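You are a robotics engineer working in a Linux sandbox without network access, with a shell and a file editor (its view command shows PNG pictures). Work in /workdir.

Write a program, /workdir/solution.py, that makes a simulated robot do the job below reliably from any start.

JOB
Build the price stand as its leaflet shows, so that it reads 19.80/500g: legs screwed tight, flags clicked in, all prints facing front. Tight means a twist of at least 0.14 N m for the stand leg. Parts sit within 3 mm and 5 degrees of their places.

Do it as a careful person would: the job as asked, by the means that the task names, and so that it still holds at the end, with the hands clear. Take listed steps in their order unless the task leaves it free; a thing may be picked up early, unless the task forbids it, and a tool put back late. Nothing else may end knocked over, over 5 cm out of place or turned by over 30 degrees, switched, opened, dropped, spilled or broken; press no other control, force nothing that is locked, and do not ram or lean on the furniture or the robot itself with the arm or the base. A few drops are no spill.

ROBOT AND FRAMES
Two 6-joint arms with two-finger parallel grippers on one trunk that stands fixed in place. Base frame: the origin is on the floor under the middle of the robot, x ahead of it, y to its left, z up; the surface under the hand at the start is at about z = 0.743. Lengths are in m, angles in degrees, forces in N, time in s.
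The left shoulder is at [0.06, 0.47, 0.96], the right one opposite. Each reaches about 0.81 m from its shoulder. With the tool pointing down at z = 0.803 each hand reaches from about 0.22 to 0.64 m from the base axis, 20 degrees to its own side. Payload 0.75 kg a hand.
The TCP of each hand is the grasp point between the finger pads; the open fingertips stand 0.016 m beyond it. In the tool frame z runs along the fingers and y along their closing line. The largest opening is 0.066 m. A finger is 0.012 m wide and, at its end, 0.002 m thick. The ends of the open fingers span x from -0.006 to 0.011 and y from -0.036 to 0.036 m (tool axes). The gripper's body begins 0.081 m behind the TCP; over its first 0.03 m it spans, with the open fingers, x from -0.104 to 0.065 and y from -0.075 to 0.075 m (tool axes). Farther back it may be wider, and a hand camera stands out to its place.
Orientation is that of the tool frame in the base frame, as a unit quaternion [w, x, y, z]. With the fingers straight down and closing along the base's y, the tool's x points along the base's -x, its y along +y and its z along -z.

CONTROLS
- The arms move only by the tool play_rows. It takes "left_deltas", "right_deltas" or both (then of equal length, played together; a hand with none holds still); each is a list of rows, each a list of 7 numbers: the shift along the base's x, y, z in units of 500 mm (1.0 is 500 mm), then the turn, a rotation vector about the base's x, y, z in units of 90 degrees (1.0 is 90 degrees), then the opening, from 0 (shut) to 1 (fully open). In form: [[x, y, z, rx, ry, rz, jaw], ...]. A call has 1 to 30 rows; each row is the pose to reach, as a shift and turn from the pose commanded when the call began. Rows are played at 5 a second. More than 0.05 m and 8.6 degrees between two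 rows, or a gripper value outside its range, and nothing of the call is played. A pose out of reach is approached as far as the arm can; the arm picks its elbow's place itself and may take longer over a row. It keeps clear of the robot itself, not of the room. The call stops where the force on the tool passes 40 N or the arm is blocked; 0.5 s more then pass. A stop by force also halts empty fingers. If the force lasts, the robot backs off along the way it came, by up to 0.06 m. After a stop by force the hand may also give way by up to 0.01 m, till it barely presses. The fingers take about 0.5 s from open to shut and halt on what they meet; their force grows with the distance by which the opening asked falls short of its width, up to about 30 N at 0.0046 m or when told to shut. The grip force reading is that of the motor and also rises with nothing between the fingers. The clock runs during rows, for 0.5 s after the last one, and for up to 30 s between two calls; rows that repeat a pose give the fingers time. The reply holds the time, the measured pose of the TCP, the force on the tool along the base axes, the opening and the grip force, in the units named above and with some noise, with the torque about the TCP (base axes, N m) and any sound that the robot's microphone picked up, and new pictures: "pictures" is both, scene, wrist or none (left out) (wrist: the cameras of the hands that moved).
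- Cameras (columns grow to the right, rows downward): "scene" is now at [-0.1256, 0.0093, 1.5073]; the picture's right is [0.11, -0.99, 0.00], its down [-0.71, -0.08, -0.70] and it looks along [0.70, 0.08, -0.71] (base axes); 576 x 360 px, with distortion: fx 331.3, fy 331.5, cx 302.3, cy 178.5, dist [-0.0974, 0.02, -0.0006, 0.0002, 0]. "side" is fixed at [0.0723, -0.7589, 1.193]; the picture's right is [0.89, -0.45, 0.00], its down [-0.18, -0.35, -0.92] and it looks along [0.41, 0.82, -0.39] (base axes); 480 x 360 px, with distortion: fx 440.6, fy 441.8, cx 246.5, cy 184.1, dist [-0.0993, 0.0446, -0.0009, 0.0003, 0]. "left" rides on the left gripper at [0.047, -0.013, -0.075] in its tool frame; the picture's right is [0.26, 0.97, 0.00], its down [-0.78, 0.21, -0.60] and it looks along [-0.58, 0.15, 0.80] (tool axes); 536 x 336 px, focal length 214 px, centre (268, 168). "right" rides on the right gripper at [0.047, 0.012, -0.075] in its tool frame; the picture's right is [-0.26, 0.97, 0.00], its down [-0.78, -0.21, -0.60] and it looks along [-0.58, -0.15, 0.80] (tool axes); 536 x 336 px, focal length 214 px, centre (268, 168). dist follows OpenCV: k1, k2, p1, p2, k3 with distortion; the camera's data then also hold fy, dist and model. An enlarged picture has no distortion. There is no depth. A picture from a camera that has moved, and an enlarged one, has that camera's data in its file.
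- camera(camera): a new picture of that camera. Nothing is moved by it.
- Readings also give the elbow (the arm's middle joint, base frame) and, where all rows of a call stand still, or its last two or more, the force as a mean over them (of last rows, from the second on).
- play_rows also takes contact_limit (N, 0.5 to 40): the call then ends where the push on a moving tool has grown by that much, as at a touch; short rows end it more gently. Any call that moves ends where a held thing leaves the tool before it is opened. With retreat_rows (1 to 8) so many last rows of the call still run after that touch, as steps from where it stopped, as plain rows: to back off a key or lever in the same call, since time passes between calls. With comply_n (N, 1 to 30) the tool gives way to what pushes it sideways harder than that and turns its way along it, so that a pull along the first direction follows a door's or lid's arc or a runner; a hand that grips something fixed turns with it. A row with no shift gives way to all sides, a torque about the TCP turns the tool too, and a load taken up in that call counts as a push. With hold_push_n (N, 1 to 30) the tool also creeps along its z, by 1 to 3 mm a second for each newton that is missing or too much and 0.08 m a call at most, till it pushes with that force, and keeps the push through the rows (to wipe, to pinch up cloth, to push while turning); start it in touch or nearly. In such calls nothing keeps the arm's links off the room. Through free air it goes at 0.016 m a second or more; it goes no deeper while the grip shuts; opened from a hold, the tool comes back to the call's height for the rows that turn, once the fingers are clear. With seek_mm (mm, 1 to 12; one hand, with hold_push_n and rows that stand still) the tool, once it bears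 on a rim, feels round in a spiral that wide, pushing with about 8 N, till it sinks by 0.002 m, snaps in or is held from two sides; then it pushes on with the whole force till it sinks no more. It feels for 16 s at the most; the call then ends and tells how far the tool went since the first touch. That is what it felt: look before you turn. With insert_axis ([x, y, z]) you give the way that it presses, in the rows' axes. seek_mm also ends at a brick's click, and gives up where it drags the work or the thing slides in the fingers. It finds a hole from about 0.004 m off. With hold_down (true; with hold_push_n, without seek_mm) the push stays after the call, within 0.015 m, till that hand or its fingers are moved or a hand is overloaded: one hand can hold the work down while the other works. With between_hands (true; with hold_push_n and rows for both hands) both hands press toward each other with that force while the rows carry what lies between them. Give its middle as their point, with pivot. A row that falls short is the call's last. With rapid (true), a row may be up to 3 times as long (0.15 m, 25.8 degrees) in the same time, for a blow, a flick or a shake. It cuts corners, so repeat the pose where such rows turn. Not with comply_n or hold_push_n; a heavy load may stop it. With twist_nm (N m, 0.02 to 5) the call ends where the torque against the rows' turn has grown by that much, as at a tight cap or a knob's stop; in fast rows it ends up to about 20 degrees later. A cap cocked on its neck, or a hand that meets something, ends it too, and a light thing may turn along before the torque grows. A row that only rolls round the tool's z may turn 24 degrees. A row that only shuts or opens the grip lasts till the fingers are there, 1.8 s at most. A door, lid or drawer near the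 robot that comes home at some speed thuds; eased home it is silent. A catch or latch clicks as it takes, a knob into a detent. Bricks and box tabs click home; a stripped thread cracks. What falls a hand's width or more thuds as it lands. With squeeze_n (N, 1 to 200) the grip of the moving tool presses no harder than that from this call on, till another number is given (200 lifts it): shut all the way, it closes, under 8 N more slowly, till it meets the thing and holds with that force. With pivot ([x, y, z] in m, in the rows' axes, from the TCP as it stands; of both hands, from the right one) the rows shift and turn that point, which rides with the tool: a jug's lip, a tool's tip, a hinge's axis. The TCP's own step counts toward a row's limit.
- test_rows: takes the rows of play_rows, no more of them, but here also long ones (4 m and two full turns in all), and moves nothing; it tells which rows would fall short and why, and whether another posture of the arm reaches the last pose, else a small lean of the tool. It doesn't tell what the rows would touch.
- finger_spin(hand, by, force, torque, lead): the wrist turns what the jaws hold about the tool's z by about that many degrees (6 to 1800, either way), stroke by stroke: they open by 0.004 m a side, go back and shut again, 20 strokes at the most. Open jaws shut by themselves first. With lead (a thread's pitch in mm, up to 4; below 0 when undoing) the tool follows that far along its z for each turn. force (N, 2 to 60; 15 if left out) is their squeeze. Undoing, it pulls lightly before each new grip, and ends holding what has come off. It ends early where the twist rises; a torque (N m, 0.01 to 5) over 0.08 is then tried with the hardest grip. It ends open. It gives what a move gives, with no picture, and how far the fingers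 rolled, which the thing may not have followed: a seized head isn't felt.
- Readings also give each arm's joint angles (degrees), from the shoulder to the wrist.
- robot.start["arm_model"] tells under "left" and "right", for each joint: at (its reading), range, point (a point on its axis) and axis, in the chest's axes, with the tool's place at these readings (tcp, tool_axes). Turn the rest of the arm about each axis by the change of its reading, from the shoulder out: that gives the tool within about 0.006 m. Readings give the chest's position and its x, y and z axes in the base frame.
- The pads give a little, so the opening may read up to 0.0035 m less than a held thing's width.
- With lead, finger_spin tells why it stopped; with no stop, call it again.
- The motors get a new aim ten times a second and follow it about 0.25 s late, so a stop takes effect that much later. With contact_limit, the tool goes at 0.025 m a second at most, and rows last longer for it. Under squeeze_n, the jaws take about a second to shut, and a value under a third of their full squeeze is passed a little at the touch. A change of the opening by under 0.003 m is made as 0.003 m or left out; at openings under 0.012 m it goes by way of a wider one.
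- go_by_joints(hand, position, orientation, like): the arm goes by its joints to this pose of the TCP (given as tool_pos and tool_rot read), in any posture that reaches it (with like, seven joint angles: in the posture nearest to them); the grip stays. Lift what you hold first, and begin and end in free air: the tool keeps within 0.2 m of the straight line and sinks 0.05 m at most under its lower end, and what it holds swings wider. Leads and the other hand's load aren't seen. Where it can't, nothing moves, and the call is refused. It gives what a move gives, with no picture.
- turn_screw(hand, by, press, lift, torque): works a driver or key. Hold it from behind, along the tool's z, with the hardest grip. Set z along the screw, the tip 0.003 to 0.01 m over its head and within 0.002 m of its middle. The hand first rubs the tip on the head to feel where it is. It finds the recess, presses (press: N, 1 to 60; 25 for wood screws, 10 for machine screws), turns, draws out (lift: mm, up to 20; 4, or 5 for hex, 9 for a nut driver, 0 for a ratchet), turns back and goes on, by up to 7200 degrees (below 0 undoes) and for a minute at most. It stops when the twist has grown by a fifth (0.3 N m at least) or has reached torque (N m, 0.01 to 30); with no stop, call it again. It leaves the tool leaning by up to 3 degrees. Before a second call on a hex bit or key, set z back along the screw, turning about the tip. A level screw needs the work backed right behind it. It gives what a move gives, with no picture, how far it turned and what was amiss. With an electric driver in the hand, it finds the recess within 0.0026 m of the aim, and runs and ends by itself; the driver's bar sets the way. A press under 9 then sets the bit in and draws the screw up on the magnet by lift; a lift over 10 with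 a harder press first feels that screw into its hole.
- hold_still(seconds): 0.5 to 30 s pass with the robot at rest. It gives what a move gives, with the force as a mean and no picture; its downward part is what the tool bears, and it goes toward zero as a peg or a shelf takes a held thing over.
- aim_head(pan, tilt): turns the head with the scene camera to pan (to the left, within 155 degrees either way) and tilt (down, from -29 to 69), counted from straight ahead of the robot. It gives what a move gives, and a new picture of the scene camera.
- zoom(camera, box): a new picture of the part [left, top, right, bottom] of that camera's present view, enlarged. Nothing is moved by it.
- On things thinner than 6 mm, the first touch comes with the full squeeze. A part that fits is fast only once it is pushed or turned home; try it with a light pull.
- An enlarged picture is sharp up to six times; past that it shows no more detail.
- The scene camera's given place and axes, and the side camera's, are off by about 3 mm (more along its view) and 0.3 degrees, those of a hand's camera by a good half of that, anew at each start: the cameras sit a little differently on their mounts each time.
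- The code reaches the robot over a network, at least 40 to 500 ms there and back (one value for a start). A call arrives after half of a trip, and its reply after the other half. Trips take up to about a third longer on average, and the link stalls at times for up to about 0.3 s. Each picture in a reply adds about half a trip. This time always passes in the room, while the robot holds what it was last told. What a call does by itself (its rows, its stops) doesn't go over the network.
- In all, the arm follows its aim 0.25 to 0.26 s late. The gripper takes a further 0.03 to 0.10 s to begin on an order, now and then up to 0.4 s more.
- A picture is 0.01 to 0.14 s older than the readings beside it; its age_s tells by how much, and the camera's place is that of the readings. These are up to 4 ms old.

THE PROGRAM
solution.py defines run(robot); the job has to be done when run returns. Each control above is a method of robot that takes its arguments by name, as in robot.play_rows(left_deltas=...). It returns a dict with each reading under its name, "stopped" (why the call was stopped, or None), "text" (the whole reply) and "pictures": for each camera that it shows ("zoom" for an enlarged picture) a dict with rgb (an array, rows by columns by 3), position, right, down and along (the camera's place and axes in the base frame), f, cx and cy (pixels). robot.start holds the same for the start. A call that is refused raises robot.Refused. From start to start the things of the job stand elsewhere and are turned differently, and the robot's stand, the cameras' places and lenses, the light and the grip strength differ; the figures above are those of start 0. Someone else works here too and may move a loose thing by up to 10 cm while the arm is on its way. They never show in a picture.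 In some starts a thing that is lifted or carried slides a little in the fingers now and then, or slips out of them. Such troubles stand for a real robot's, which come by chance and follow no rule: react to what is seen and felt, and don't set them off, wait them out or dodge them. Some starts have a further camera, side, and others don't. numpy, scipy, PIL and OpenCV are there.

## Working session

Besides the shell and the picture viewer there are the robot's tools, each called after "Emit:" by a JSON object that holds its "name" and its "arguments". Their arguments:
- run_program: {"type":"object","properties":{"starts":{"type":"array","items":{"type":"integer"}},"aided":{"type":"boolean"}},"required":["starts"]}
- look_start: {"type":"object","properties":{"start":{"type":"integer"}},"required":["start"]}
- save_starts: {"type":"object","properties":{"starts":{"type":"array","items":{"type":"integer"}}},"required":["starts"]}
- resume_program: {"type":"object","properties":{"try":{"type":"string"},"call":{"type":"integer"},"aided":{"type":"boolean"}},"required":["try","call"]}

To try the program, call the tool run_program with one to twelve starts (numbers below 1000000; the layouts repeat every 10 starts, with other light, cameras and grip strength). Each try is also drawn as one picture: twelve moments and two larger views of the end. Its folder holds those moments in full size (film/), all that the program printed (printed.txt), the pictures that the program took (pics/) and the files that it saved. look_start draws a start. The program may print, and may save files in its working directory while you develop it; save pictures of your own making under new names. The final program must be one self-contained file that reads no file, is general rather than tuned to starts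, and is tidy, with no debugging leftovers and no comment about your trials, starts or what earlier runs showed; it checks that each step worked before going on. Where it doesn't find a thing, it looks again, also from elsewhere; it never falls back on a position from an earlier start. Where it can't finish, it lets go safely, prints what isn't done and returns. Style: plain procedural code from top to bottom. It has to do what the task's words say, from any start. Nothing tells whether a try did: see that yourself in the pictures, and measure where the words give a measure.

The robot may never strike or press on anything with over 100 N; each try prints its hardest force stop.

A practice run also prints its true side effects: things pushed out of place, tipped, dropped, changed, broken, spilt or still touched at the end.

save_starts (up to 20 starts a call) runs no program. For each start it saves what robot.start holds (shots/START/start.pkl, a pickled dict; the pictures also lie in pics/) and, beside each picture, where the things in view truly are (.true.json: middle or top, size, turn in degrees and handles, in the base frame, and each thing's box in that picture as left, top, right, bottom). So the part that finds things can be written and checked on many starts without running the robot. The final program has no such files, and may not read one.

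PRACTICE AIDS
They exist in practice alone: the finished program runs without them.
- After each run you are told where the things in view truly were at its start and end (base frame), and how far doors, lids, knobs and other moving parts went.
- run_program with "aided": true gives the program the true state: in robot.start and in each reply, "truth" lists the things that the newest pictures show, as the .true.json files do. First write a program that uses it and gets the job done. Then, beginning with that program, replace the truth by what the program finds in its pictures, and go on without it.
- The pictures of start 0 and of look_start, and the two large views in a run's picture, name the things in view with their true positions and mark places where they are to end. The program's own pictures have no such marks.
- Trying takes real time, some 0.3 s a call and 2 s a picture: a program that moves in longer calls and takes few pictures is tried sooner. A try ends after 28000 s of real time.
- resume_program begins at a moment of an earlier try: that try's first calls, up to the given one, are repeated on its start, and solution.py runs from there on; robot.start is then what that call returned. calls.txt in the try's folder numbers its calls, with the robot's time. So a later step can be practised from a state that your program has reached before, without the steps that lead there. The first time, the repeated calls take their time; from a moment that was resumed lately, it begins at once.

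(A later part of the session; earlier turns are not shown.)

```bash
cd /workdir && cat src/p2.py
```

```text
# ---------------------------------------------------------------------------- what is known
# One Kalman filter holds all uncertain poses as a tree: the robot's base, the errors of its
# joints and cameras, and each part, which hangs on the board, on another part or on a hand.

NODE_LIMIT = 36
FLEX = np.array([0, 0, -0.08, -0.3, -0.3, -0.3]) * DEG
READING_NOISE = np.array([0.5, 0.5, 0.5, 0.12 * DEG, 0.12 * DEG, 0.12 * DEG])
RESTING = np.array([1, 1, 0.03, 0.03 * DEG, 0.03 * DEG, DEG])
LOOSE = np.array([1, 1, 1, DEG, DEG, DEG])
ROCKING = LOOSE * (0.3, 0.3, 0.3, 0.7, 3, 0.3)
SEATED = LOOSE * (0.4, 0.4, 0.2, 0.1, 0.1, 0.25)
state = {}
nodes = {}
parts = {}
arms = {}


def add_node(name, parent, T):
    drop_node(name)
    first = min(set(range(0, 6 * NODE_LIMIT, 6)) - {n["at"].start for n in nodes.values()})
    nodes[name] = dict(parent=parent, T=T, at=slice(first, first + 6))


def drop_node(name):
    if name in nodes:
        at = nodes.pop(name)["at"]
        state["cov"][at] = state["cov"][:, at] = 0


def frame(name):
    """The pose of a node, and how it moves with the errors in the filter."""
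    if name == "board":
        return np.eye(4), np.zeros((6, 6 * NODE_LIMIT))
    node = nodes[name]
    T, A = frame(node["parent"])
    if "arm" in node:
        frames = links(node["arm"], arms[node["arm"]]["bent"] + node["T"])
        A[:, node["at"]] = adjoint(T) @ jacobian(node["arm"], frames)
        return T @ frames[6], A
    T = T @ node["T"]
    A[:, node["at"]] = adjoint(T)
    return T, A


def where(name):
    return frame(name)[0]


def shape_of(name):
    return SHAPES[parts[name]["kind"]]


def middle(name):
    return apply(where(name), shape_of(name)["centre"])


def corners(name):
    return apply(where(name), shape_of(name)["corners"])


def heel(name):
    """The axes of a part at its lower end, about which it rocks when it stands."""
    return where(name) @ up(shape_of(name)["corners"][0, 2])


def loosen(name, spread, axes=None):
    """Adds doubt about a node, along and about the given axes, or else those of the board."""
    axes = pose(middle(name)) if axes is None else axes
    M, at = adjoint(inv(where(name)) @ axes), nodes[name]["at"]
    state["cov"][at, at] += (M * np.square(spread)) @ M.T


def put_part(name, kind, T, spread, parent="board", axes=None):
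    add_node(name, parent, inv(where(parent)) @ T)
    parts.setdefault(name, {}).update(kind=kind, lost=False)
    loosen(name, spread, axes)


def drop_part(name):
    for child in [n for n in nodes if parent_of(n) == name]:
        hang(child, "board")
    drop_node(name)
    parts.pop(name, None)


def known(name):
    """Tells whether a part has been found, and neither it nor what it sits on is lost."""
    if name == "board" or name in HANDS:
        return True
    return name in parts and not parts[name]["lost"] and known(parent_of(name))


def parent_of(name):
    return nodes[name]["parent"] if name in nodes else None


def held(name):
    return parent_of(name) in HANDS


def hang(name, parent):
    """Lets a part move with another node from now on."""
    (T, A), (P, B), at = frame(name), frame(parent), nodes[name]["at"]
    M = np.eye(6 * NODE_LIMIT)
    M[at] = adjoint(inv(T)) @ (A - B)
    state["cov"] = M @ state["cov"] @ M.T
    nodes[name].update(parent=parent, T=inv(P) @ T)


def relative(name, other, centre):
    (T, A), (C, B) = frame(name), frame(other)
    return T, C, adjoint(pose(-centre)) @ (A - B)


def doubt(name, other, centre):
    A = relative(name, other, centre)[2]
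    return A @ state["cov"] @ A.T


def absorb(name, other, centre, seen, info, pull=np.zeros(6)):
    """Takes in a measurement of one node's pose in the frame of another."""
    moved = np.zeros(6 * NODE_LIMIT)
    for _ in range(2):
        T, C, A = relative(name, other, centre)
        spread = state["cov"] @ A.T
        gain = spread @ np.linalg.inv(np.eye(6) + info @ A @ spread)
        step = gain @ (pull + info @ (between(T, C @ seen, centre) + A @ moved)) - moved
        moved += step
        for node in nodes.values():
            d = step[node["at"]]
            node["T"] = node["T"] + d if "arm" in node else node["T"] @ twist(d)
    cov = state["cov"] - gain @ info @ spread.T
    state["cov"] = (cov + cov.T) / 2


def pin_down(name, T, spread):
    """Takes in that a part must have this pose on what it sits on."""
    absorb(name, parent_of(name), middle(name), T, np.diag(spread ** -2.0))


def note_joints(hand, q):
    """Takes new joint readings; what was learnt about their noise fades as the hand moves."""
    arm, frames = arms[hand], links(hand, q)
    if "q" in arm:
        moved = np.abs(q - arm["q"]).max() / DEG
        keep = np.exp(-moved / 5) * (1 - 0.2 * min(moved / 0.2, 1))
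        node, cov = nodes[hand], state["cov"]
        node["T"] = twist(keep * between(np.eye(4), node["T"], np.zeros(3)))
        cov[node["at"]] *= keep
        cov[:, node["at"]] *= keep
        cov[node["at"], node["at"]] += np.diag((1 - keep ** 2) * READING_NOISE ** 2)
        at = nodes[hand + " joints"]["at"]
        cov[at, at] += np.eye(6) * moved * (0.002 * DEG) ** 2
    arm.update(q=q, bent=q + FLEX * weight_torques(hand, frames))


def read_pose(reply, hand):
    R = Rotation.from_quat(np.roll(reply[hand + "_tool_rot"], -1)).as_matrix()
    return pose(1000 * np.array(reply[hand + "_tool_pos"]), R)


def note(reply):
    """Takes in the readings of a reply; tool pose and joint angles together are the finest."""
    state["reply"] = reply
    state["snaps"] += reply.get("text", "").count("snap")
    for hand in HANDS:
        q = np.radians(np.delete(reply[hand + "_joint angles"], 2))
        frames, T = links(hand, q), read_pose(reply, hand)
        weights = 0.0006 / np.repeat([0.12, 0.0007], 3)
        J = weights[:, None] * adjoint(pose(-T[:3, 3])) @ jacobian(hand, frames)
        miss = weights * between(frames[6], T, T[:3, 3])
        note_joints(hand, q + np.linalg.solve(J.T @ J + np.eye(6), J.T @ miss))
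        arms[hand]["opening"] = 1000 * reply[hand + "_gripper_width"]
    return reply


def camera_pose(picture):
    R = Rotation.from_matrix(np.c_[picture["right"], picture["down"], picture["along"]])
    return pose(1000 * np.array(picture["position"]), R.as_matrix())


def begin(robot):
    """Sets the filter up from the first readings, with the board's place still open."""
    for table in (state, nodes, parts, arms):
        table.clear()
    state.update(robot=robot, cov=np.zeros((6 * NODE_LIMIT,) * 2), lens={}, snaps=0, knocks=0)
    parts["board"] = dict(kind="board", lost=False)
    add_node("base", "board", np.eye(4))
    for hand in HANDS:
        arms[hand] = dict(jaw=FULL_OPENING, held=None, command=None, aim=None, trim=np.zeros(6))
    note(robot.start)
    for hand in HANDS:
        picture, camera = robot.start["pictures"][hand], hand + " camera"
        state["lens"][camera] = picture
        add_node(hand + " joints", "base", np.zeros(6))
        nodes[hand + " joints"]["arm"] = hand
        at = nodes[hand + " joints"]["at"]
        state["cov"][at, at] = np.diag(np.radians([0.8, 0.5, 0.5, 2, 2, 2.5]) ** 2)
        add_node(hand, hand + " joints", np.eye(4))
        loosen(hand, READING_NOISE, where(hand))
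        add_node(camera, hand, inv(read_pose(robot.start, hand)) @ camera_pose(picture))
        loosen(camera, LOOSE * np.repeat([2.5, 0.25], 3), where(camera))


def note_fixed_camera(name, picture):
    state["lens"][name] = picture
    add_node(name, "base", camera_pose(picture))
    loosen(name, LOOSE * np.array([3.5, 3.5, 6, 0.35, 0.35, 0.35]), where(name))


# ---------------------------------------------------------------------------- solids

def placed_boxes(T, boxes):
    """Boxes as their inverse poses and half sizes."""
    low, high = boxes[:, ::2], boxes[:, 1::2]
    return list(zip(inv(T @ pose((low + high) / 2)), (high - low) / 2))


def solids(without=()):
    return [box for name in parts if name not in without
            for box in placed_boxes(where(name), shape_of(name)["boxes"])]


def screens(name=None):
    """The solids that may hide a part from a camera."""
    return solids([other for other in parts if other == name or not known(other)])


def true_links(hand, q):
    base = where("base")
    return [base @ T for T in links(hand, q + joint_error(hand))]


def joint_error(hand):
    return nodes[hand + " joints"]["T"] + arms[hand]["bent"] - arms[hand]["q"]


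def robot_balls(hands=HANDS):
    both = [arm_balls(true_links(h, arms[h]["q"]), hand_balls(h, arms[h]["opening"]))
            for h in hands]
    return np.vstack([middles for middles, _ in both]), np.hstack([radii for _, radii in both])


def hidden(points, eye, boxes, balls=None, grow=0.0):
    """Tells for each point whether a box or a ball lies between it and the eye."""
    rays = eye - points
    length = np.linalg.norm(rays, axis=1)
    rays /= length[:, None]
    out = np.zeros(len(points), bool)

    def passes(middles, radii):
        along = rays @ middles.T - (rays * points).sum(1)[:, None]
        reach = np.clip(along, 0, length[:, None])
        square = (middles ** 2).sum(1) - 2 * points @ middles.T + (points ** 2).sum(1)[:, None]
        return square - reach * (2 * along - reach) < radii ** 2

    if boxes:
        poses, halves = np.array([T for T, _ in boxes]), np.array([h for _, h in boxes]) + grow
        i, j = np.nonzero(passes(inv(poses)[:, :3, 3], np.linalg.norm(halves, axis=1)))
        start = np.einsum("nij,nj->ni", poses[j, :3, :3], points[i]) + poses[j, :3, 3]
        way = np.einsum("nij,nj->ni", poses[j, :3, :3], rays[i]) + 1e-12
        mid, span = -start / way, halves[j] / np.abs(way)
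        enter, leave = (mid - span).max(1), (mid + span).min(1)
        out[i[np.maximum(enter, 0.3) < np.minimum(leave, length[i])]] = True
    if balls is not None:
        middles, radii = balls
        away = np.linalg.norm(middles - eye, axis=1) > radii + 15
        out |= passes(middles[away], 1.1 * radii[away] + 1.2).any(1)
    return out


# ---------------------------------------------------------------------------- pictures

def project(view, points):
    """Pixel places and depths of points in a view without distortion."""
    c = apply(inv(view["T"]), points)
    depth = np.maximum(c[..., 2:], 1)
    return view["f"] * c[..., :2] / depth + (view["cx"] - 0.5, view["cy"] - 0.5), depth[..., 0]


def pixels_per_mm(view, point):
    return view["f"] / np.linalg.norm(view["T"][:3, 3] - point, axis=-1)


def in_frame(view, pixels, border=4):
    size = np.array(view["rgb"].shape[1::-1])
    return ((pixels > border) & (pixels < size - 1 - border)).all(-1)


def lens_pixels(camera, points):
    """Where points lie in the camera's own whole picture."""
    lens = state["lens"][camera]
    c = apply(inv(where(camera)), points)
    xy = np.clip(c[:, :2] / np.maximum(c[:, 2:], 1), -1.5, 1.5)
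    k1, k2 = lens.get("dist", (0, 0))[:2]
    r2 = (xy ** 2).sum(1, keepdims=True)
    return lens["f"] * xy * (1 + k1 * r2 + k2 * r2 ** 2) + (lens["cx"], lens["cy"])


def snap(camera, box):
    reply = state["robot"].zoom(camera=camera.split()[0], box=[int(b) for b in box])
    return make_view(camera, reply["pictures"]["zoom"])


def make_view(camera, picture):
    view = {key: picture[key] for key in ("rgb", "f", "cx", "cy")}
    tones = cv2.GaussianBlur(np.sqrt(view["rgb"].astype(np.float32) + 4), (0, 0), 0.7)
    view.update(camera=camera, T=where(camera), tones=tones, balls=robot_balls(), fields={})
    return view


def box_round(camera, points, most=6.0, border=6):
    """The part of a camera's picture that holds the points, enlarged at most so many times."""
    size = np.array(state["lens"][camera]["rgb"].shape[1::-1])
    pixels = np.clip(lens_pixels(camera, points), 0, size)
    low, high = pixels.min(0) - border, pixels.max(0) + border
    half = size / 2 * np.clip(((high - low) / size).max(), 1 / most, 1)
    centre = np.clip((low + high) / 2, half, size - half)
    return np.round(np.r_[centre - half, centre + half])


def sample(image, pixels, border=cv2.BORDER_REPLICATE):
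    flat = pixels.reshape(-1, 2).astype(np.float32)
    rows = np.pad(flat, ((0, 256 - len(flat) % 256), (0, 0))).reshape(-1, 256, 2)
    values = cv2.remap(image, rows, None, cv2.INTER_LINEAR, borderMode=border)
    return values.reshape((-1,) + image.shape[2:])[:len(flat)].reshape(pixels.shape[:-1] + image.shape[2:])


def edge_field(view, blur):
    """How strongly and in which direction each pixel lies on an edge, spread by a blur."""
    fields = view["fields"]
    if not fields:
        smooth = cv2.GaussianBlur(view["tones"], (0, 0), 0.6)
        gx, gy = (cv2.Sobel(smooth, cv2.CV_32F, *d) / 8 for d in ((1, 0), (0, 1)))
        xx, yy, xy = (gx * gx).sum(2), (gy * gy).sum(2), (gx * gy).sum(2)
        power, bearing = xx + yy, np.arctan2(2 * xy, xx - yy) / 2
        pixels = np.indices(power.shape, np.float32)[::-1].transpose(1, 2, 0)
        across = np.dstack([np.cos(bearing), np.sin(bearing)])
        crest = power >= np.maximum(sample(power, pixels + across), sample(power, pixels - across))
        fields[0] = np.dstack([xx - yy, 2 * xy]) * (crest / (power + 0.15 ** 2))[..., None]
    if blur not in fields:
        field = 2.5 * blur * cv2.GaussianBlur(fields[0], (0, 0), blur)
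        fields[blur] = field / np.maximum(np.hypot(field[..., :1], field[..., 1:]), 1)
    return fields[blur]


def edge_agreement(view, pixels, tangents, blur):
    field = sample(edge_field(view, blur), pixels, cv2.BORDER_CONSTANT)
    tx, ty = tangents[..., 0], tangents[..., 1]
    return field[..., 0] * (ty * ty - tx * tx) - field[..., 1] * 2 * tx * ty


def seen_edges(view, shape, T, boxes, most=320, balls=True):
    """The edge samples of a shape at pose T that the view shows, in the board's frame."""
    eye = apply(inv(T), view["T"][:3, 3])
    edges = np.vstack([shape["edges"], limbs(shape["lathes"], eye)])
    toward = unit(eye - edges[:, :3])
    facing = np.einsum("nij,nj->ni", edges[:, 6:].reshape(-1, 2, 3), toward)
    edges = edges[(facing.max(1) > 0.08) & (np.abs((toward * edges[:, 3:6]).sum(1)) < 0.95)]
    edges = np.c_[apply(T, edges[:, :3]),
                  (edges[:, 3:].reshape(-1, 3) @ T[:3, :3].T).reshape(-1, 9)]
    pixels, depth = project(view, edges[:, :3])
    keep = in_frame(view, pixels) & (depth > 15)
    edges, pixels = edges[keep], pixels[keep]
    if len(edges) > 1:
        run = np.cumsum(np.minimum(np.linalg.norm(np.diff(pixels, axis=0), axis=1), 6))
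        edges = edges[np.unique(run // max(2.5, run[-1] / most / 1.5), return_index=True)[1]]
    eye = view["T"][:3, 3]
    edges = edges[~hidden(edges[:, :3], eye, placed_boxes(T, shape["cores"]))]
    return edges[~hidden(edges[:, :3], eye, boxes, view["balls"] if balls else None, 0.2)]


def edge_lines(view, edges, centre):
    """Pixels and outward normals of edge samples, and how the pixels move with a twist."""
    points, R = edges[:, :3], view["T"][:3, :3]
    pixels, depth = project(view, points)
    slope = (pixels + 0.5 - (view["cx"], view["cy"])) / view["f"]
    G = (R.T[:2] - slope[:, :, None] * R[:, 2]) * (view["f"] / depth)[:, None, None]
    tangents = unit(np.einsum("nij,nj->ni", G, edges[:, 3:6]))
    normals = tangents[:, ::-1] * (1, -1)
    outward = np.einsum("ni,nij,nj->n", normals, G, edges[:, 6:9] + edges[:, 9:])
    normals *= np.where(outward < 0, -1, 1)[:, None]
    return pixels, normals, np.concatenate([G, np.cross((points - centre)[:, None], G)], 2)


def nearest_edges(view, pixels, normals, spread):
    """How far along each normal the likeliest edge lies, and its strength."""
    steps = np.arange(-int(2 * spread) - 3, int(2 * spread) + 4)
    across = pixels[:, None] + steps[:, None] * normals[:, None]
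    along = (normals[:, ::-1] * (1, -1))[:, None]
    tones = sum(sample(view["tones"], across + k * along) for k in (-1.5, 0, 1.5)) / 3
    slope = np.linalg.norm(tones[:, 2:] - tones[:, :-2], axis=2) / 2
    a, b, c = slope[:, :-2], slope[:, 1:-1], slope[:, 2:]
    steps = steps[2:-2]
    score = ((b >= a) & (b > c) & (b > 0.06)) * np.sqrt(np.minimum(b, 1))
    score = score * np.exp(-0.5 * (steps / spread) ** 2)
    best = (np.arange(len(pixels)), score.argmax(1))
    a, b, c = a[best], b[best], c[best]
    shift = steps[best[1]] + 0.5 * (a - c) / np.minimum(a - 2 * b + c, -1e-6)
    return np.where(score[best] > 0, shift, 9), np.where(score[best] > 0, b, 0)


def search(score, mean, cov, rounds=6, count=500):
    """Narrows a cloud of guesses down to the best; score also gets the cloud's covariance."""
    weights = np.linspace(1, 0.1, 20) ** 2
    for k in range(rounds):
        values, axes = np.linalg.eigh(cov)
        noise = rng.standard_normal((count * (3 if k == 0 else 1), len(mean)))
        guesses = mean + (noise * np.sqrt(np.maximum(values, 0))) @ axes.T
        best = guesses[np.argsort(-score(guesses, cov))[:20]]
        mean, cov = weights @ best / weights.sum(), np.cov(best.T) + 0.1 * cov
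    return mean


def pixel_spread(J, cov):
    return np.sqrt(np.median(np.einsum("nij,jk,nik->n", J, cov, J)))


def fit_edges(views, shape, T, centre, prior, boxes, balls=True):
    """Moves a shape from pose T onto its edges in the views, within a prior about the centre."""
    def edges_at(d):
        found = [(v, seen_edges(v, shape, twist(d, centre) @ T, boxes, balls=balls)) for v in views]
        return [(v, edges) for v, edges in found if len(edges) >= 8]

    def lines_at(d):
        M = twist(d, centre) @ inv(twist(listed, centre))
        return [(v, *edge_lines(v, np.c_[apply(M, e[:, :3]), e[:, 3:]], centre + d[:3]))
                for v, e in shown]

    def score(guesses, cov):
        total = 0
        for view, pixels, normals, J in lines:
            k = slice(None, None, 1 + len(pixels) * len(lines) // 260)
            blur = float(np.clip(2 ** round(np.log2(pixel_spread(J, cov) / 6 + 0.01)), 1, 8))
            moved = pixels[k] + (J[k] @ (guesses - d).T).transpose(2, 0, 1)
            total = total + edge_agreement(view, moved, normals[k, ::-1] * (1, -1), blur).mean(1)
        return total / len(lines) - 0.002 * (guesses @ stiffness * guesses).sum(1)

    d = listed = np.zeros(6)
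    stiffness = np.linalg.inv(prior + np.diag((1e-3 * LOOSE) ** 2))
    shown = edges_at(d)
    if sum(len(edges) for _, edges in shown) < 20:
        return None
    lines = lines_at(d)
    spread = max(pixel_spread(J, prior) for *_, J in lines)
    for share in (1, 0.3):
        if spread * share > 2.5:
            d = listed = search(score, d, prior * share ** 2)
            shown = edges_at(d)
            if not shown:
                return None
            lines = lines_at(d)
    for reach in (3, 2, 1.5, 1.2, 1.2)[0 if spread > 1.5 else 2:]:
        rows, shifts, strengths = [], [], []
        for view, pixels, normals, J in lines_at(d):
            shift, strength = nearest_edges(view, pixels, normals, reach)
            rows.append(np.c_[np.einsum("ni,nij->nj", normals, J), np.ones(len(J))])
            shifts.append(shift)
            strengths.append(strength)
        J, shift, strength = np.vstack(rows), np.hstack(shifts), np.hstack(strengths)
        trust = np.minimum(strength / 0.4, 1) * min(2.0, 120 * len(rows) / len(J))
        step = np.zeros(7)
        for _ in range(3):
            weights = trust / (1 + ((shift - J @ step) / (0.6 * reach)) ** 2)
            H, g = (J.T * weights) @ J, (J.T * weights) @ shift
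            H[6, 6] += 1 / 0.35 ** 2
            info, pull = H[:6, :6] - np.outer(H[6, :6], H[6, :6]) / H[6, 6], g[:6] - H[6, :6] * g[6] / H[6, 6]
            step[:6] = np.linalg.solve(info + stiffness, pull - stiffness @ d)
            step[6] = (g[6] - H[6, :6] @ step[:6]) / H[6, 6]
        d = d + step[:6]
    close = (np.abs(shift - J @ step) < 1.2) & (strength > 0)
    K = J[:, :3]
    few = np.eye(3) * (K ** 2).sum() * (0.01 + 3 / len(K))
    weakest = np.linalg.eigvals(np.linalg.solve(K.T @ K + few, K[close].T @ K[close] + few)).real.min()
    fine = max(0.08, 0.2 / pixels_per_mm(views[0], centre))
    floor = np.diag(np.repeat([fine, 1.25 * fine / min(shape["radius"], 150)], 3) ** 2)
    soften = np.linalg.inv(np.eye(6) + info @ floor)
    return dict(T=twist(d, centre) @ T, info=soften @ info, pull=soften @ (pull - info @ step[:6]),
                support=float(min(close.mean(), weakest + 0.1)), count=len(close), surprise=d @ stiffness @ d)


def track(view, name):
    """Fits a part to a view, more freely if it seems to have shifted. None if it hardly shows."""
    camera, shape, boxes = view["camera"], shape_of(name), screens(name)
    view["T"], T, centre = where(camera), where(name), middle(name)
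    prior = doubt(name, camera, centre)
    fit = fit_edges([view], shape, T, centre, prior, boxes)
    if fit is None:
        return None
    if held(name):
        grip = where(parent_of(name)) @ pose(FINGERTIP - 4 * EZ)
        shifts = [(LOOSE * (2, 1, 2, 2, 3, 2), grip), (LOOSE * (5, 1, 5, 3, 12, 3), grip)]
    elif name == "board":
        shifts = [(LOOSE * (2, 2, 0, 0, 0, 0.7), pose(centre))] * (fit["support"] < 0.6)
    else:
        shifts = [(ROCKING, heel(name))] * (name == "card" or parent_of(name) == "rail")
        shifts += [(LOOSE * (3, 3, 0.3, 0.3, 0.3, 3), pose(centre))]
        shifts += [(LOOSE * (2, 2, 2, 5, 5, 5), pose(centre))] * (shape["radius"] < 120)
    for spread, axes in shifts:
        if fit["support"] < 0.75 or fit["surprise"] > 20:
            M = adjoint(pose(-centre) @ axes) * spread
            again = fit_edges([view], shape, T, centre, prior + M @ M.T, boxes)
            if again and again["support"] > 0.72 and again["surprise"] < 20 and (
                    again["support"] > fit["support"] + 0.15 or fit["surprise"] > 20):
                loosen("base" if name == "board" else name, spread, axes)
                fit = again
                break
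    if fit["support"] > 0.55 and fit["surprise"] < 30:
        if fit["support"] > 0.7:
            read_tile(view, name, fit["T"])
        absorb(name, camera, centre, inv(view["T"]) @ fit["T"], fit["info"], fit["pull"])
        view["T"] = where(camera)
    return fit


def track_all(view, last=None):
    """Fits the board and all parts that a view shows, from the largest to the one of interest."""
    fits = {}
    for name in sorted(filter(known, parts), key=lambda n: (n == last, -shape_of(n)["radius"])):
        pixels, depth = project(view, corners(name))
        size = view["rgb"].shape[1::-1]
        if depth.max() > 20 and (pixels.max(0) > 0).all() and (pixels.min(0) < size).all():
            fits[name] = track(view, name)
    return {name: fit["support"] for name, fit in fits.items() if fit}


def finger_shape(opening):
    outline = (((7.26, 4.31, 16.82), (15.53, 21.38, -23.51)),
               ((-2.27, 0.61, 15.77), (-19.16, 5.3, -31)),
               ((6.99, 0.51, 16.36), (-2.49, 0.48, 15.89)))
    edges = [line(*((np.array(ends) + (0, opening / 2, 0)) * (1, s, 1)), -EZ, out * (1, s, 1))
             for s in (-1, 1) for ends, out in zip(outline, (EY, -EY, 2 * EZ))]
    return make_shape(edges, [(0, 2, 0, 2, -100, -98)])


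def calibrate_mount(hand):
    """Finds how the hand's camera sits, from the outlines of the open fingers."""
    camera, shape = hand + " camera", finger_shape(arms[hand]["opening"])
    for _ in range(2):
        points = apply(where(hand), shape["edges"][:, :3])
        view = snap(camera, box_round(camera, points))
        T = where(hand)
        fit = fit_edges([view], shape, T, T[:3, 3], doubt(hand, camera, T[:3, 3]), [], False)
        if fit and fit["support"] > 0.6:
            absorb(hand, camera, T[:3, 3], inv(view["T"]) @ fit["T"], fit["info"], fit["pull"])
            return fit
    return None
```

```bash
cd /workdir && cat src/p3.py src/p4.py
```

```text
# ---------------------------------------------------------------------------- room and reach

def gaps(middles, radii, boxes):
    """For each set of balls, its least distance from the boxes, up to 30 mm."""
    points = middles.reshape(-1, 3)
    radius = np.tile(radii, len(middles))
    low, high = (points.T - radius - 30).copy(), (points.T + radius + 30).copy()
    least = np.full(len(points), 30.0)
    outer = low.min(1), high.max(1)
    for T, half in boxes:
        centre, reach = -T[:3, 3] @ T[:3, :3], half @ np.abs(T[:3, :3])
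        a, b = centre - reach, centre + reach
        if (a < outer[1]).all() and (b > outer[0]).all():
            k = np.flatnonzero((low[2] < b[2]) & (low[1] < b[1]) & (high[1] > a[1])
                               & (low[0] < b[0]) & (high[0] > a[0]))
            beyond = np.maximum(np.abs(apply(T, points[k])) - half, 0)
            least[k] = np.minimum(least[k], np.sqrt((beyond ** 2).sum(1)) - radius[k])
    return least.reshape(len(middles), -1).min(1)


def obstacles(without=()):
    return (solids(without) + placed_boxes(np.eye(4), SURROUNDINGS)
            + placed_boxes(where("base"), DECK))


def part_balls(shape):
    """Balls that cover a shape, for carrying it."""
    balls = []
    for box in shape["boxes"]:
        low, high = box[::2], box[1::2]
        r = max((high - low).min() / 2, (high - low).max() / 30)
        grid = [np.linspace(a + r, b - r, int((b - a) / (1.6 * r)) + 1) if b - a > 2.1 * r
                else [(a + b) / 2] for a, b in zip(low, high)]
        balls += [(x, y, z, 1.2 * r) for x in grid[0] for y in grid[1] for z in grid[2]]
    return np.array(balls)


def tool_balls(hand, opening, load=None):
    """The balls of a hand with a margin round its body, and those of what it carries."""
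    balls = hand_balls(hand, opening)
    balls[:, 3] += np.clip((-balls[:, 2] - 20) / 20, 0, 3)
    if load:
        carried = part_balls(shape_of(load))
        carried[:, :3] = apply(nodes[load]["T"], carried[:, :3])
        balls = np.vstack([balls, carried])
    return balls


def clearance(hand, q, balls, boxes, other_arm=True):
    middles, radii = arm_balls(true_links(hand, q), balls)
    least = gaps(middles, radii, boxes)
    if other_arm:
        others, sizes = robot_balls([OTHER[hand]])
        big, near = radii > 5, sizes > 5
        near &= (np.abs(others - middles.mean((0, 1))) < np.ptp(middles, axis=(0, 1)) + 150).all(1)
        for other, size in zip(others[near], sizes[near]):
            apart = np.linalg.norm(middles[:, big] - other, axis=2) - radii[big] - size - 10
            least = np.minimum(least, apart.min(1))
    return least


def joints_at(hand, T):
    """The joint readings at which the hand truly has this pose."""
    return joints_for(hand, inv(where("base")) @ T) - joint_error(hand)


def tool_at(hand, q):
    return true_links(hand, q)[6]


def stretch(hand, a, b, balls, boxes):
    """Postures along a straight way in joint space, with their travel and clearance."""
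    span = np.linalg.norm(balls[:, :2], axis=1).max()
    count = int(np.abs(b - a) @ (600, 600, 450, 220, 260, span) / 7) + 2
    q = np.linspace(a, b, count)
    tips = apply(links(hand, q)[6], [(0, 0, 30), (-100, 0, -110), (0, 70, -85), (0, -70, -85)])
    travel = np.r_[0, np.cumsum(np.linalg.norm(np.diff(tips, axis=0), axis=2).max(1))]
    return q, travel, clearance(hand, q, balls, boxes)


def postures_near(hand, q, count, spread):
    """Random postures that hold the hand higher and nearer to its shoulder."""
    T = tool_at(hand, q)
    inward = unit((apply(where("base"), shoulder(hand)) - T[:3, 3]) * (1, 1, 0))
    shifts = rng.uniform(15, 230 / (1 + 2 * spread), (count, 1)) * (
        EZ + inward * rng.uniform(0, 1, (count, 1)) ** 2
        + rng.normal(0, 0.25 + spread, (count, 3)) * (1, 1, 0.3))
    leans = rng.normal(0, 8 * DEG * spread, (count, 3))
    postures = joints_at(hand, twist(np.c_[shifts, leans], T[:3, 3]) @ T)
    return postures[joint_room(postures) > -3 * DEG]


def route(hand, goal, balls, boxes):
    """A free way to a posture as a list of stretches, or None. Ways branch out from both ends
    till they can be joined; the room that they must keep grows with the distance from the ends."""
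    def free(a, b, first, last):
        q, travel, room = stretch(hand, a, b, balls, boxes)
        need = np.minimum(first + 0.1 * travel, last + 0.1 * (travel[-1] - travel))
        return (q, room, travel[-1]) if (room >= np.minimum(need, margin)).all() else None

    ends = np.array([arms[hand]["q"], goal])
    trees = [[dict(q=q, need=room - 1.5, ways=[], length=0)]
             for q, room in zip(ends, clearance(hand, ends, balls, boxes))]
    for count, spread, margin in ((0, 0, 14), (12, 0, 14), (40, 0, 14), (60, 1, 12), (60, 1, 9),
                                  (60, 0.5, 6)):
        for tree in trees:
            highest = sorted(tree, key=lambda node: -tool_at(hand, node["q"])[2, 3])
            stems = tree[:1] + highest[:3] * bool(spread)
            for stem in stems:
                for q in postures_near(hand, stem["q"], count // len(stems), spread):
                    way = free(stem["q"], q, stem["need"], 30)
                    if way:
                        tree.append(dict(q=q, need=stem["need"] + 0.1 * way[2],
                                         ways=stem["ways"] + [way], length=stem["length"] + way[2]))
        pairs = sorted(((a, b) for a in trees[0] for b in trees[1]),
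                       key=lambda pair: pair[0]["length"] + pair[1]["length"])
        for a, b in pairs[::1 + len(pairs) // 60]:
            across = free(a["q"], b["q"], a["need"], b["need"])
            if across:
                back = [(q[::-1], room[::-1]) for q, room, _ in b["ways"][::-1]]
                return [way[:2] for way in a["ways"] + [across]] + back
    return None


# ---------------------------------------------------------------------------- moving
# The servos are soft and have friction, so each command leads its posture by the expected
# sag and drag, and a move ends with the command where the joints do not creep.

SAG = np.array([0, -0.162, -0.15, -0.7, -0.05, -1.8]) * DEG
DRAG = np.array([0.15, 0.2, 0.25, 0.12, 0.1, 0.1]) * DEG
LOAD_DRAG = np.array([0, 0.085, 0.03, 0, 0, 0]) * DEG
STIFFNESS = np.array([43, 265, 227, 10, 37, 10.4])


def command_for(hand, q, direction=0.0, force=np.zeros(3)):
    """The commanded tool pose that holds a posture, drags it along or pushes with a force."""
    frames = links(hand, q)
    torque = weight_torques(hand, frames)
    push = joint_torques(hand, frames, [(5, frames[6][:3, 3], force @ where("base")[:3, :3])])
    drag = DRAG + LOAD_DRAG * np.abs(torque)
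    return links(hand, q + SAG * torque + direction * drag + push / STIFFNESS)[6]


def stance(hand):
    """The posture that a hand was last sent to, or after a touch the one that it reads."""
    return arms[hand]["q"] if arms[hand]["aim"] is None else arms[hand]["aim"]


def commands_along(hand, postures, force=np.zeros(3)):
    direction, commands = np.zeros(6), []
    for before, q in zip([stance(hand), *postures], postures):
        direction = np.clip(direction + (q - before) / (0.05 * DEG), -1, 1)
        commands.append(command_for(hand, q, direction, force))
    return commands


def take_command(hand):
    """Gives a hand a known command where it stands; after a stop the command is not known."""
    robot, arm = state["robot"], arms[hand]
    arm["command"] = T = command_for(hand, stance(hand))
    orientation = np.roll(Rotation.from_matrix(T[:3, :3]).as_quat(), 1)
    try:
        note(robot.go_by_joints(hand=hand, position=(T[:3, 3] / 1000).tolist(),
                                orientation=orientation.tolist(),
                                like=list(state["reply"][hand + "_joint angles"])))
    except robot.Refused:
        pass


def send(commands, **options):
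    """Plays each hand's commanded poses as rows. Returns why the robot stopped, or None."""
    for hand in commands:
        if arms[hand]["command"] is None:
            take_command(hand)
    hands, queue = list(commands), list(np.stack(list(commands.values()), 1))
    while queue:
        rows, first = [], np.array([arms[hand]["command"] for hand in hands])
        last = first
        while queue and len(rows) < 30 and angle(inv(first) @ last).max() < 150 * DEG:
            d = np.array([between(A, B, A[:3, 3]) for A, B in zip(last, queue[0])])
            part = (np.linalg.norm(d.reshape(-1, 2, 3), axis=2) / (48, 8.3 * DEG)).max()
            last = queue.pop(0) if part <= 1 else twist(d / np.ceil(part), last[:, :3, 3]) @ last
            rows.append([np.r_[between(A, B, A[:3, 3]) / np.repeat([500, 90 * DEG], 3),
                               arms[hand]["jaw"] / FULL_OPENING].tolist()
                         for hand, A, B in zip(hands, first, last)])
        deltas = {hand + "_deltas": list(own) for hand, own in zip(hands, zip(*rows))}
        reply = note(state["robot"].play_rows(**deltas, pictures="none", **options))
        for hand, T in zip(hands, last):
            arms[hand]["command"] = T
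        if reply["stopped"] or "out of reach" in reply["text"]:
            for hand in HANDS:
                arms[hand].update(command=None, aim=None)
            state["knocks"] += "force on the tool" in reply["text"] or "blocked" in reply["text"]
            return reply["stopped"] or "out of reach"
    return None


def follow(hand, postures, free=True):
    """Goes through postures, one a row, and comes to rest. Free means that nothing is touched."""
    commands = commands_along(hand, postures)
    stopped = send({hand: commands + commands[-1:] * 3 + [command_for(hand, postures[-1])]})
    arms[hand]["aim"] = postures[-1] if free and not stopped else None
    return not stopped


def travel(hand, T):
    """Moves a hand to a pose by a free way, slowly where room is scarce."""
    arm, goal = arms[hand], joints_at(hand, T)
    if joint_room(goal) < -3 * DEG:
        return False
    balls = tool_balls(hand, arm["opening"] if arm["held"] else arm["jaw"], arm["held"])
    boxes = obstacles([arm["held"]])
    ways = route(hand, goal, balls, boxes)
    if ways is None and clearance(hand, arm["q"][None], balls, boxes)[0] < 2:
        slide(hand, up(LIFT) @ where(hand))
        ways = route(hand, goal, balls, boxes)
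    if ways is None:
        return False
    postures = []
    for q, room in ways:
        T = links(hand, q)[6]
        shift = np.linalg.norm(np.diff(T[:, :3, 3], axis=0), axis=1)
        pace = np.clip(room[1:] * 1.5 - 3, 8, 42)
        rows = np.r_[0, np.cumsum(np.maximum(shift / pace, angle(inv(T[:-1]) @ T[1:]) / (7 * DEG)))]
        part = np.interp(np.linspace(0, rows[-1], int(rows[-1]) + 2)[1:], rows, np.linspace(0, 1, len(q)))
        postures += list(q[0] + part[:, None] * (q[-1] - q[0]))
    arm["trim"] = np.zeros(6)
    return follow(hand, np.array(postures))


def trimmed(hand, T):
    """The postures to send a hand to, so that it truly comes to these poses."""
    return joints_at(hand, twist(arms[hand]["trim"], T[..., :3, 3]) @ T)


def slide(hand, T, pace=6.0, free=True, hop=0.0):
    """Moves a hand straight to a pose, allowing for how far it has fallen short of late.
    With a hop it rises on the way, so that it arrives from above."""
    arm, here, start = arms[hand], where(hand), tool_at(hand, stance(hand))
    if arm["aim"] is not None:
        miss = np.clip(between(here, start, here[:3, 3]), -6 * LOOSE, 6 * LOOSE)
        arm["trim"] = 0.4 * arm["trim"] + 0.6 * miss
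    d = between(start, twist(arm["trim"], T[:3, 3]) @ T, start[:3, 3])
    length = max(np.linalg.norm(d[:3]), np.linalg.norm(d[3:]) / (0.8 * DEG)) + 4 * hop
    share = np.linspace(0, 1, int(length / pace) + 2)[1:]
    way = up(hop * np.sin(np.pi * share)) @ twist(np.outer(share, d), start[:3, 3]) @ start
    postures = joints_at(hand, way)
    return joint_room(postures).min() > -5 * DEG and follow(hand, postures, free)


def miss_of(hand, T):
    return np.linalg.norm(where(hand)[:3, 3] - T[:3, 3])


def set_jaw(hand, opening):
    arms[hand]["jaw"] = float(np.clip(opening, 0, FULL_OPENING))
    send({hand: [command_for(hand, stance(hand))] * 3})


def park(hand):
    """Takes a hand to its own side, out of the other's way and of the head's view."""
    spot = where("base") @ pose((270, 430 * SIDE[hand], 1090)) @ turn(EY, 180 * DEG)
    return miss_of(hand, spot) < 20 or travel(hand, spot)


def make_room(hand):
    if not arms[OTHER[hand]]["held"]:
        park(OTHER[hand])


# ---------------------------------------------------------------------------- choosing grasps

LIFT, BACK_OFF, FINGER_GAP, HELD_LEEWAY = 35.0, 45.0, 4.5, 2.5
SKEWS = {"leg": (), "rail": (10, 18), "card": (3, 5, 7, 10)}
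EASY_SKEW = {"rail": 10, "card": 4}
HOLDER_DEPTH = {"card": 17.0, "star": PIN_LENGTH, "round": PIN_LENGTH}


def grasp_table(kind):
    """All grasps of a kind of part, as tool poses in its frame with their width and cost."""
    if kind.startswith("tile"):
        width = float(kind[4:])
        grips = [(EX, 10, (0, 0, 18), 2, 0), (EX, 10, (0, 0, 0), 4, 2),
                 (EY, width, (0, 0, 17), 3, 0.3), (EY, width, (0, 0, 17), 0, 0.8),
                 (EY, width, (0, 0, 0), 3, 0.6), (EY, width, (0, 0, 0), 0, 1.1),
                 (EY, width, (0, 0, -17), 3, 3), (EY, width, (0, 0, -17), 0, 3.5),
                 (EZ, 56, (0, 0, 0), 3, 1.5), (EZ, 56, (0, 0, 0), 0, 2)]
    elif kind == "leg":
        grips = [(EY, 18, (0, 0, 35), 5, 0)]
    elif kind == "rail":
        grips = [(EX, 38, (0, y, 24), 3, abs(y) / 6) for y in (0, -15, 15, -30, 30)]
    elif kind == "card":
        spots = [(0, 111)] + [(s * y, z) for s in (-1, 1)
                              for y, z in ((25, 111), (50, 111), (80, 111), (80, 80))]
        grips = [(EX, 5, (0, y, z), 2, abs(y) / 30) for y, z in spots]
    else:
        grips = [(EX, 5, (0, 0, 118), 5, 0)]
    poses, widths, costs = [], [], []
    for axis, width, point, depth, cost in grips:
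        for z in rot(np.outer(np.arange(0, 360, 10) * DEG, axis)) @ np.roll(axis, 1):
            for y in (axis, -axis):
                R = np.c_[np.cross(y, z), y, z]
                poses.append(pose(point + depth * z - R @ FINGERTIP, R))
                widths.append(width)
                costs.append(cost)
    poses = np.array(poses)
    own = placed_boxes(np.eye(4), SHAPES[kind]["boxes"])
    keep = gaps(apply(poses, PALM_BALLS[:, :3]), PALM_BALLS[:, 3], own) > 4
    return dict(kind=kind, T=poses[keep], width=np.array(widths)[keep], cost=np.array(costs)[keep],
                leeway=np.zeros(keep.sum()))


GRASPS = {kind: grasp_table(kind) for kind in SHAPES if kind not in ("board", "foot")}


def alike(kind, T):
    """The poses that make no difference to a part's job: a leg may be turned about its axis."""
    if kind != "leg":
        return T[None]
    level = np.arctan2(-T[2, 0], T[2, 1]) + np.pi / 2 if abs(T[2, 2]) < 0.7 else 0
    return T @ turn(EZ, level + np.arange(0, 360, 15 if abs(T[2, 2]) > 0.7 else 180) * DEG)


def stance_costs(hand, T, widths, leeway, boxes):
    """What it costs to come to these tool poses open and to rise from them; inf if it cannot.
    The leeway, in mm and degrees, is how far a pose may eat into the margins."""
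    cost = np.full(len(T), np.inf)
    k = np.flatnonzero(T[:, 2, 2] < 0.2 + DEG * leeway)
    if len(k) == 0:
        return cost
    q = joints_at(hand, np.stack([T[k], T[k] @ up(-BACK_OFF / 3), T[k] @ up(-BACK_OFF),
                                  up(LIFT) @ T[k]]))
    room = joint_room(q).min(0)
    fine = (room > -DEG * leeway[k]) & (np.nan_to_num(np.ptp(q, axis=0).max(1), nan=9) < 40 * DEG)
    k, q, room = k[fine], q[:, fine], room[fine]
    for width in np.unique(widths[k]):
        balls = tool_balls(hand, min(width + 2 * FINGER_GAP, FULL_OPENING))
        i = np.flatnonzero(widths[k] == width)
        gap = np.full(len(i), 30.0)
        for stage in q:
            if len(i):
                gap = np.minimum(gap, clearance(hand, stage[i], balls, boxes, False))
                fine = gap > 0.3 - leeway[k[i]]
                i, gap = i[fine], gap[fine]
        tilt = np.arccos(np.clip(-T[k[i], 2, 2], -1, 1))
        cost[k[i]] = (3 * np.maximum(1 - gap / 7, 0) ** 2 + (tilt / (70 * DEG)) ** 2
                      + 1.5 * np.maximum(1 - room[i] / (20 * DEG), 0) ** 2)
    return cost


def grasp_costs(table, T, boxes, wanted=None, skews=()):
    """Cost and tool pose of each hand's grasps of a part at pose T. A skewed grasp meets the
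    part at an angle, and the part swings square as it is lifted."""
    kind, skews = table["kind"], np.r_[0, skews, np.negative(skews)]
    strain = (skews / EASY_SKEW.get(kind, 7)) ** 2
    leans = twist(np.outer(skews * DEG, np.r_[0, 0, 0, EX]), FINGERTIP - 4 * EZ)
    cost = np.full((2, len(table["T"])), np.inf)
    tools, squares = np.zeros((2,) + cost.shape + (4, 4))
    for h, hand in enumerate(HANDS):
        k = np.arange(cost.shape[1]) if wanted is None else np.flatnonzero(wanted[h])
        if len(k):
            square = alike(kind, T)[None] @ table["T"][k, None]
            options = (square[:, :, None] @ leans).reshape(len(k), -1, 4, 4)
            widths, leeway = (np.repeat(table[key][k], options.shape[1]) for key in ("width", "leeway"))
            costs = stance_costs(hand, options.reshape(-1, 4, 4), widths, leeway, boxes)
            costs = (costs.reshape(len(k), -1, len(skews)) + strain).reshape(len(k), -1)
            best, each = costs.argmin(1), np.arange(len(k))
            cost[h, k] = costs[each, best] + table["cost"][k] / 2
            tools[h, k], squares[h, k] = options[each, best], square[each, best // len(skews)]
    return cost, tools, squares


def resting_poses(kind):
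    """The ways a part can be set down on the origin."""
    if kind.startswith("tile"):
        ways = [(up(28), 30), (up(5) @ turn(EY, 90 * DEG), 45), (up(5) @ turn(EY, -90 * DEG), 45)]
    elif kind == "leg":
        ways = [(np.eye(4), 360), (pose((-30, 0, 13.9)) @ turn(EY, 96.6 * DEG), 45)]
    elif kind == "rail":
        ways = [(np.eye(4), 15)]
    else:
        ways = []
    return [turn(EZ, a * DEG) @ T for T, step in ways for a in range(0, 360, step)]


def set_down_places(name, boxes):
    """Poses in a holder or on the free part of the board, where a part can wait."""
    kind = parts[name]["kind"]
    if kind in HOLDER_DEPTH:
        others = solids(["board", name])
        return [T for parent, T in seats(kind) if parent == "board" and (
            T[0, 0] > 0.99 or kind != "card") and overlap(kind, T, others) < 0]
    raised = [(T, half) for T, half in boxes if inv(T)[2, 3] + half @ np.abs(T[:3, 2]) > 1]
    grid = np.array([(x, y, 6.0) for x in range(-135, 121, 15) for y in range(-170, 171, 10)])
    free = np.minimum(gaps(grid[:, None], np.array([25.0]), raised) + 25, 48)
    spots, (count, spacing) = [], (200, 14) if kind == "rail" else (12, 65)
    for k in np.argsort(-free + 0.03 * grid[:, 0]):
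        if free[k] > 24 and all(np.linalg.norm(grid[k] - spot) > spacing for spot in spots):
            spots.append(grid[k])
    poses = np.array([pose(spot * (1, 1, 0)) @ T for spot in spots[:count] for T in resting_poses(kind)])
    if len(poses) == 0:
        return []
    balls = part_balls(SHAPES[kind])
    middles = apply(poses, balls[:, :3])
    return list(poses[(gaps(middles, balls[:, 3], raised) > 6)
                      & (middles[:, :, 0].min(1) > -153)])


def first_grasps(name, boxes):
    """The grasps that a part can be taken by now, or the one that it is held by."""
    table = GRASPS[parts[name]["kind"]]
    if held(name):
        hand, grip = parent_of(name), inv(nodes[name]["T"])
        table = dict(table, T=np.vstack([[grip], table["T"]]), cost=np.r_[3, table["cost"]],
                     width=np.r_[parts[name]["width"], table["width"]],
                     leeway=np.r_[HELD_LEEWAY, table["leeway"]])
        costs = np.full((2, len(table["T"])), np.inf)
        costs[HANDS.index(hand), 0] = 0
        return table, costs, *np.tile(where(hand), (2,) + costs.shape + (1, 1))
    free = np.outer([not arms[hand]["held"] for hand in HANDS], np.ones(len(table["T"])))
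    sunk = overlap(table["kind"], where(name), solids([name])) > 4
    skews = SKEWS.get(table["kind"], (3, 6) if sunk else (5, 10))
    return table, *grasp_costs(table, where(name), boxes, free, skews)


def plan(name, goal, without=(), keep_free=None):
    """The first step of the cheapest way to bring a part to its goal, with at most three
    set-downs; None if there is no way. With boxes to keep free, the step is a set-down."""
    boxes = obstacles([name, *without])
    table, taking, tools, squares = first_grasps(name, boxes)
    for hand, tool in parts[name]["failed grasps"]:
        h = HANDS.index(hand)
        taking[h] += 4 * (angle(inv(tool) @ tools[h]) < 25 * DEG) * (not held(name))
    if not np.isfinite(taking.min()):
        return None

    def penalty(T):
        return 6 * sum(np.abs(apply(T, EX * 20) - apply(old, EX * 20)).max() < 12
                       for old in parts[name]["failed places"]) * held(name)

    boxes += keep_free or []
    giving = 2 * grasp_costs(table, goal, boxes)[0]
    total = taking + giving + (np.inf if keep_free else penalty(goal))
    target = [goal] * taking.size
    if total.min() > 9 + 6 * held(name):
        places = set_down_places(name, boxes)
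        wanted = np.isfinite(taking) | np.isfinite(giving)
        costs = [grasp_costs(table, T, boxes, wanted)[0] for T in places]
        onward = np.array([5 + (cost + giving).min() for cost in costs])
        if places and min(total.min(), (np.min(costs + taking, (1, 2)) + onward).min()) > 20:
            costs = [grasp_costs(table, T, boxes)[0] for T in places]
            for _ in range(2):
                via = np.min(costs + onward[:, None, None], 0)
                onward = np.minimum(onward, 5 + np.min(costs + via, (1, 2)))
        for T, cost, rest in zip(places, costs, onward):
            own = taking + cost + penalty(T) + (min(rest, 40) if keep_free or held(name) else rest)
            target = [T if better else old for better, old in zip((own < total).ravel(), target)]
            total = np.minimum(own, total)
    if not np.isfinite(total.min()):
        return None
    h, k = np.unravel_index(total.argmin(), total.shape)
    return dict(hand=HANDS[h], tool=tools[h, k], square=squares[h, k], width=table["width"][k],
                cost=total.min(), target=target[total.argmin()], final=target[total.argmin()] is goal)
```

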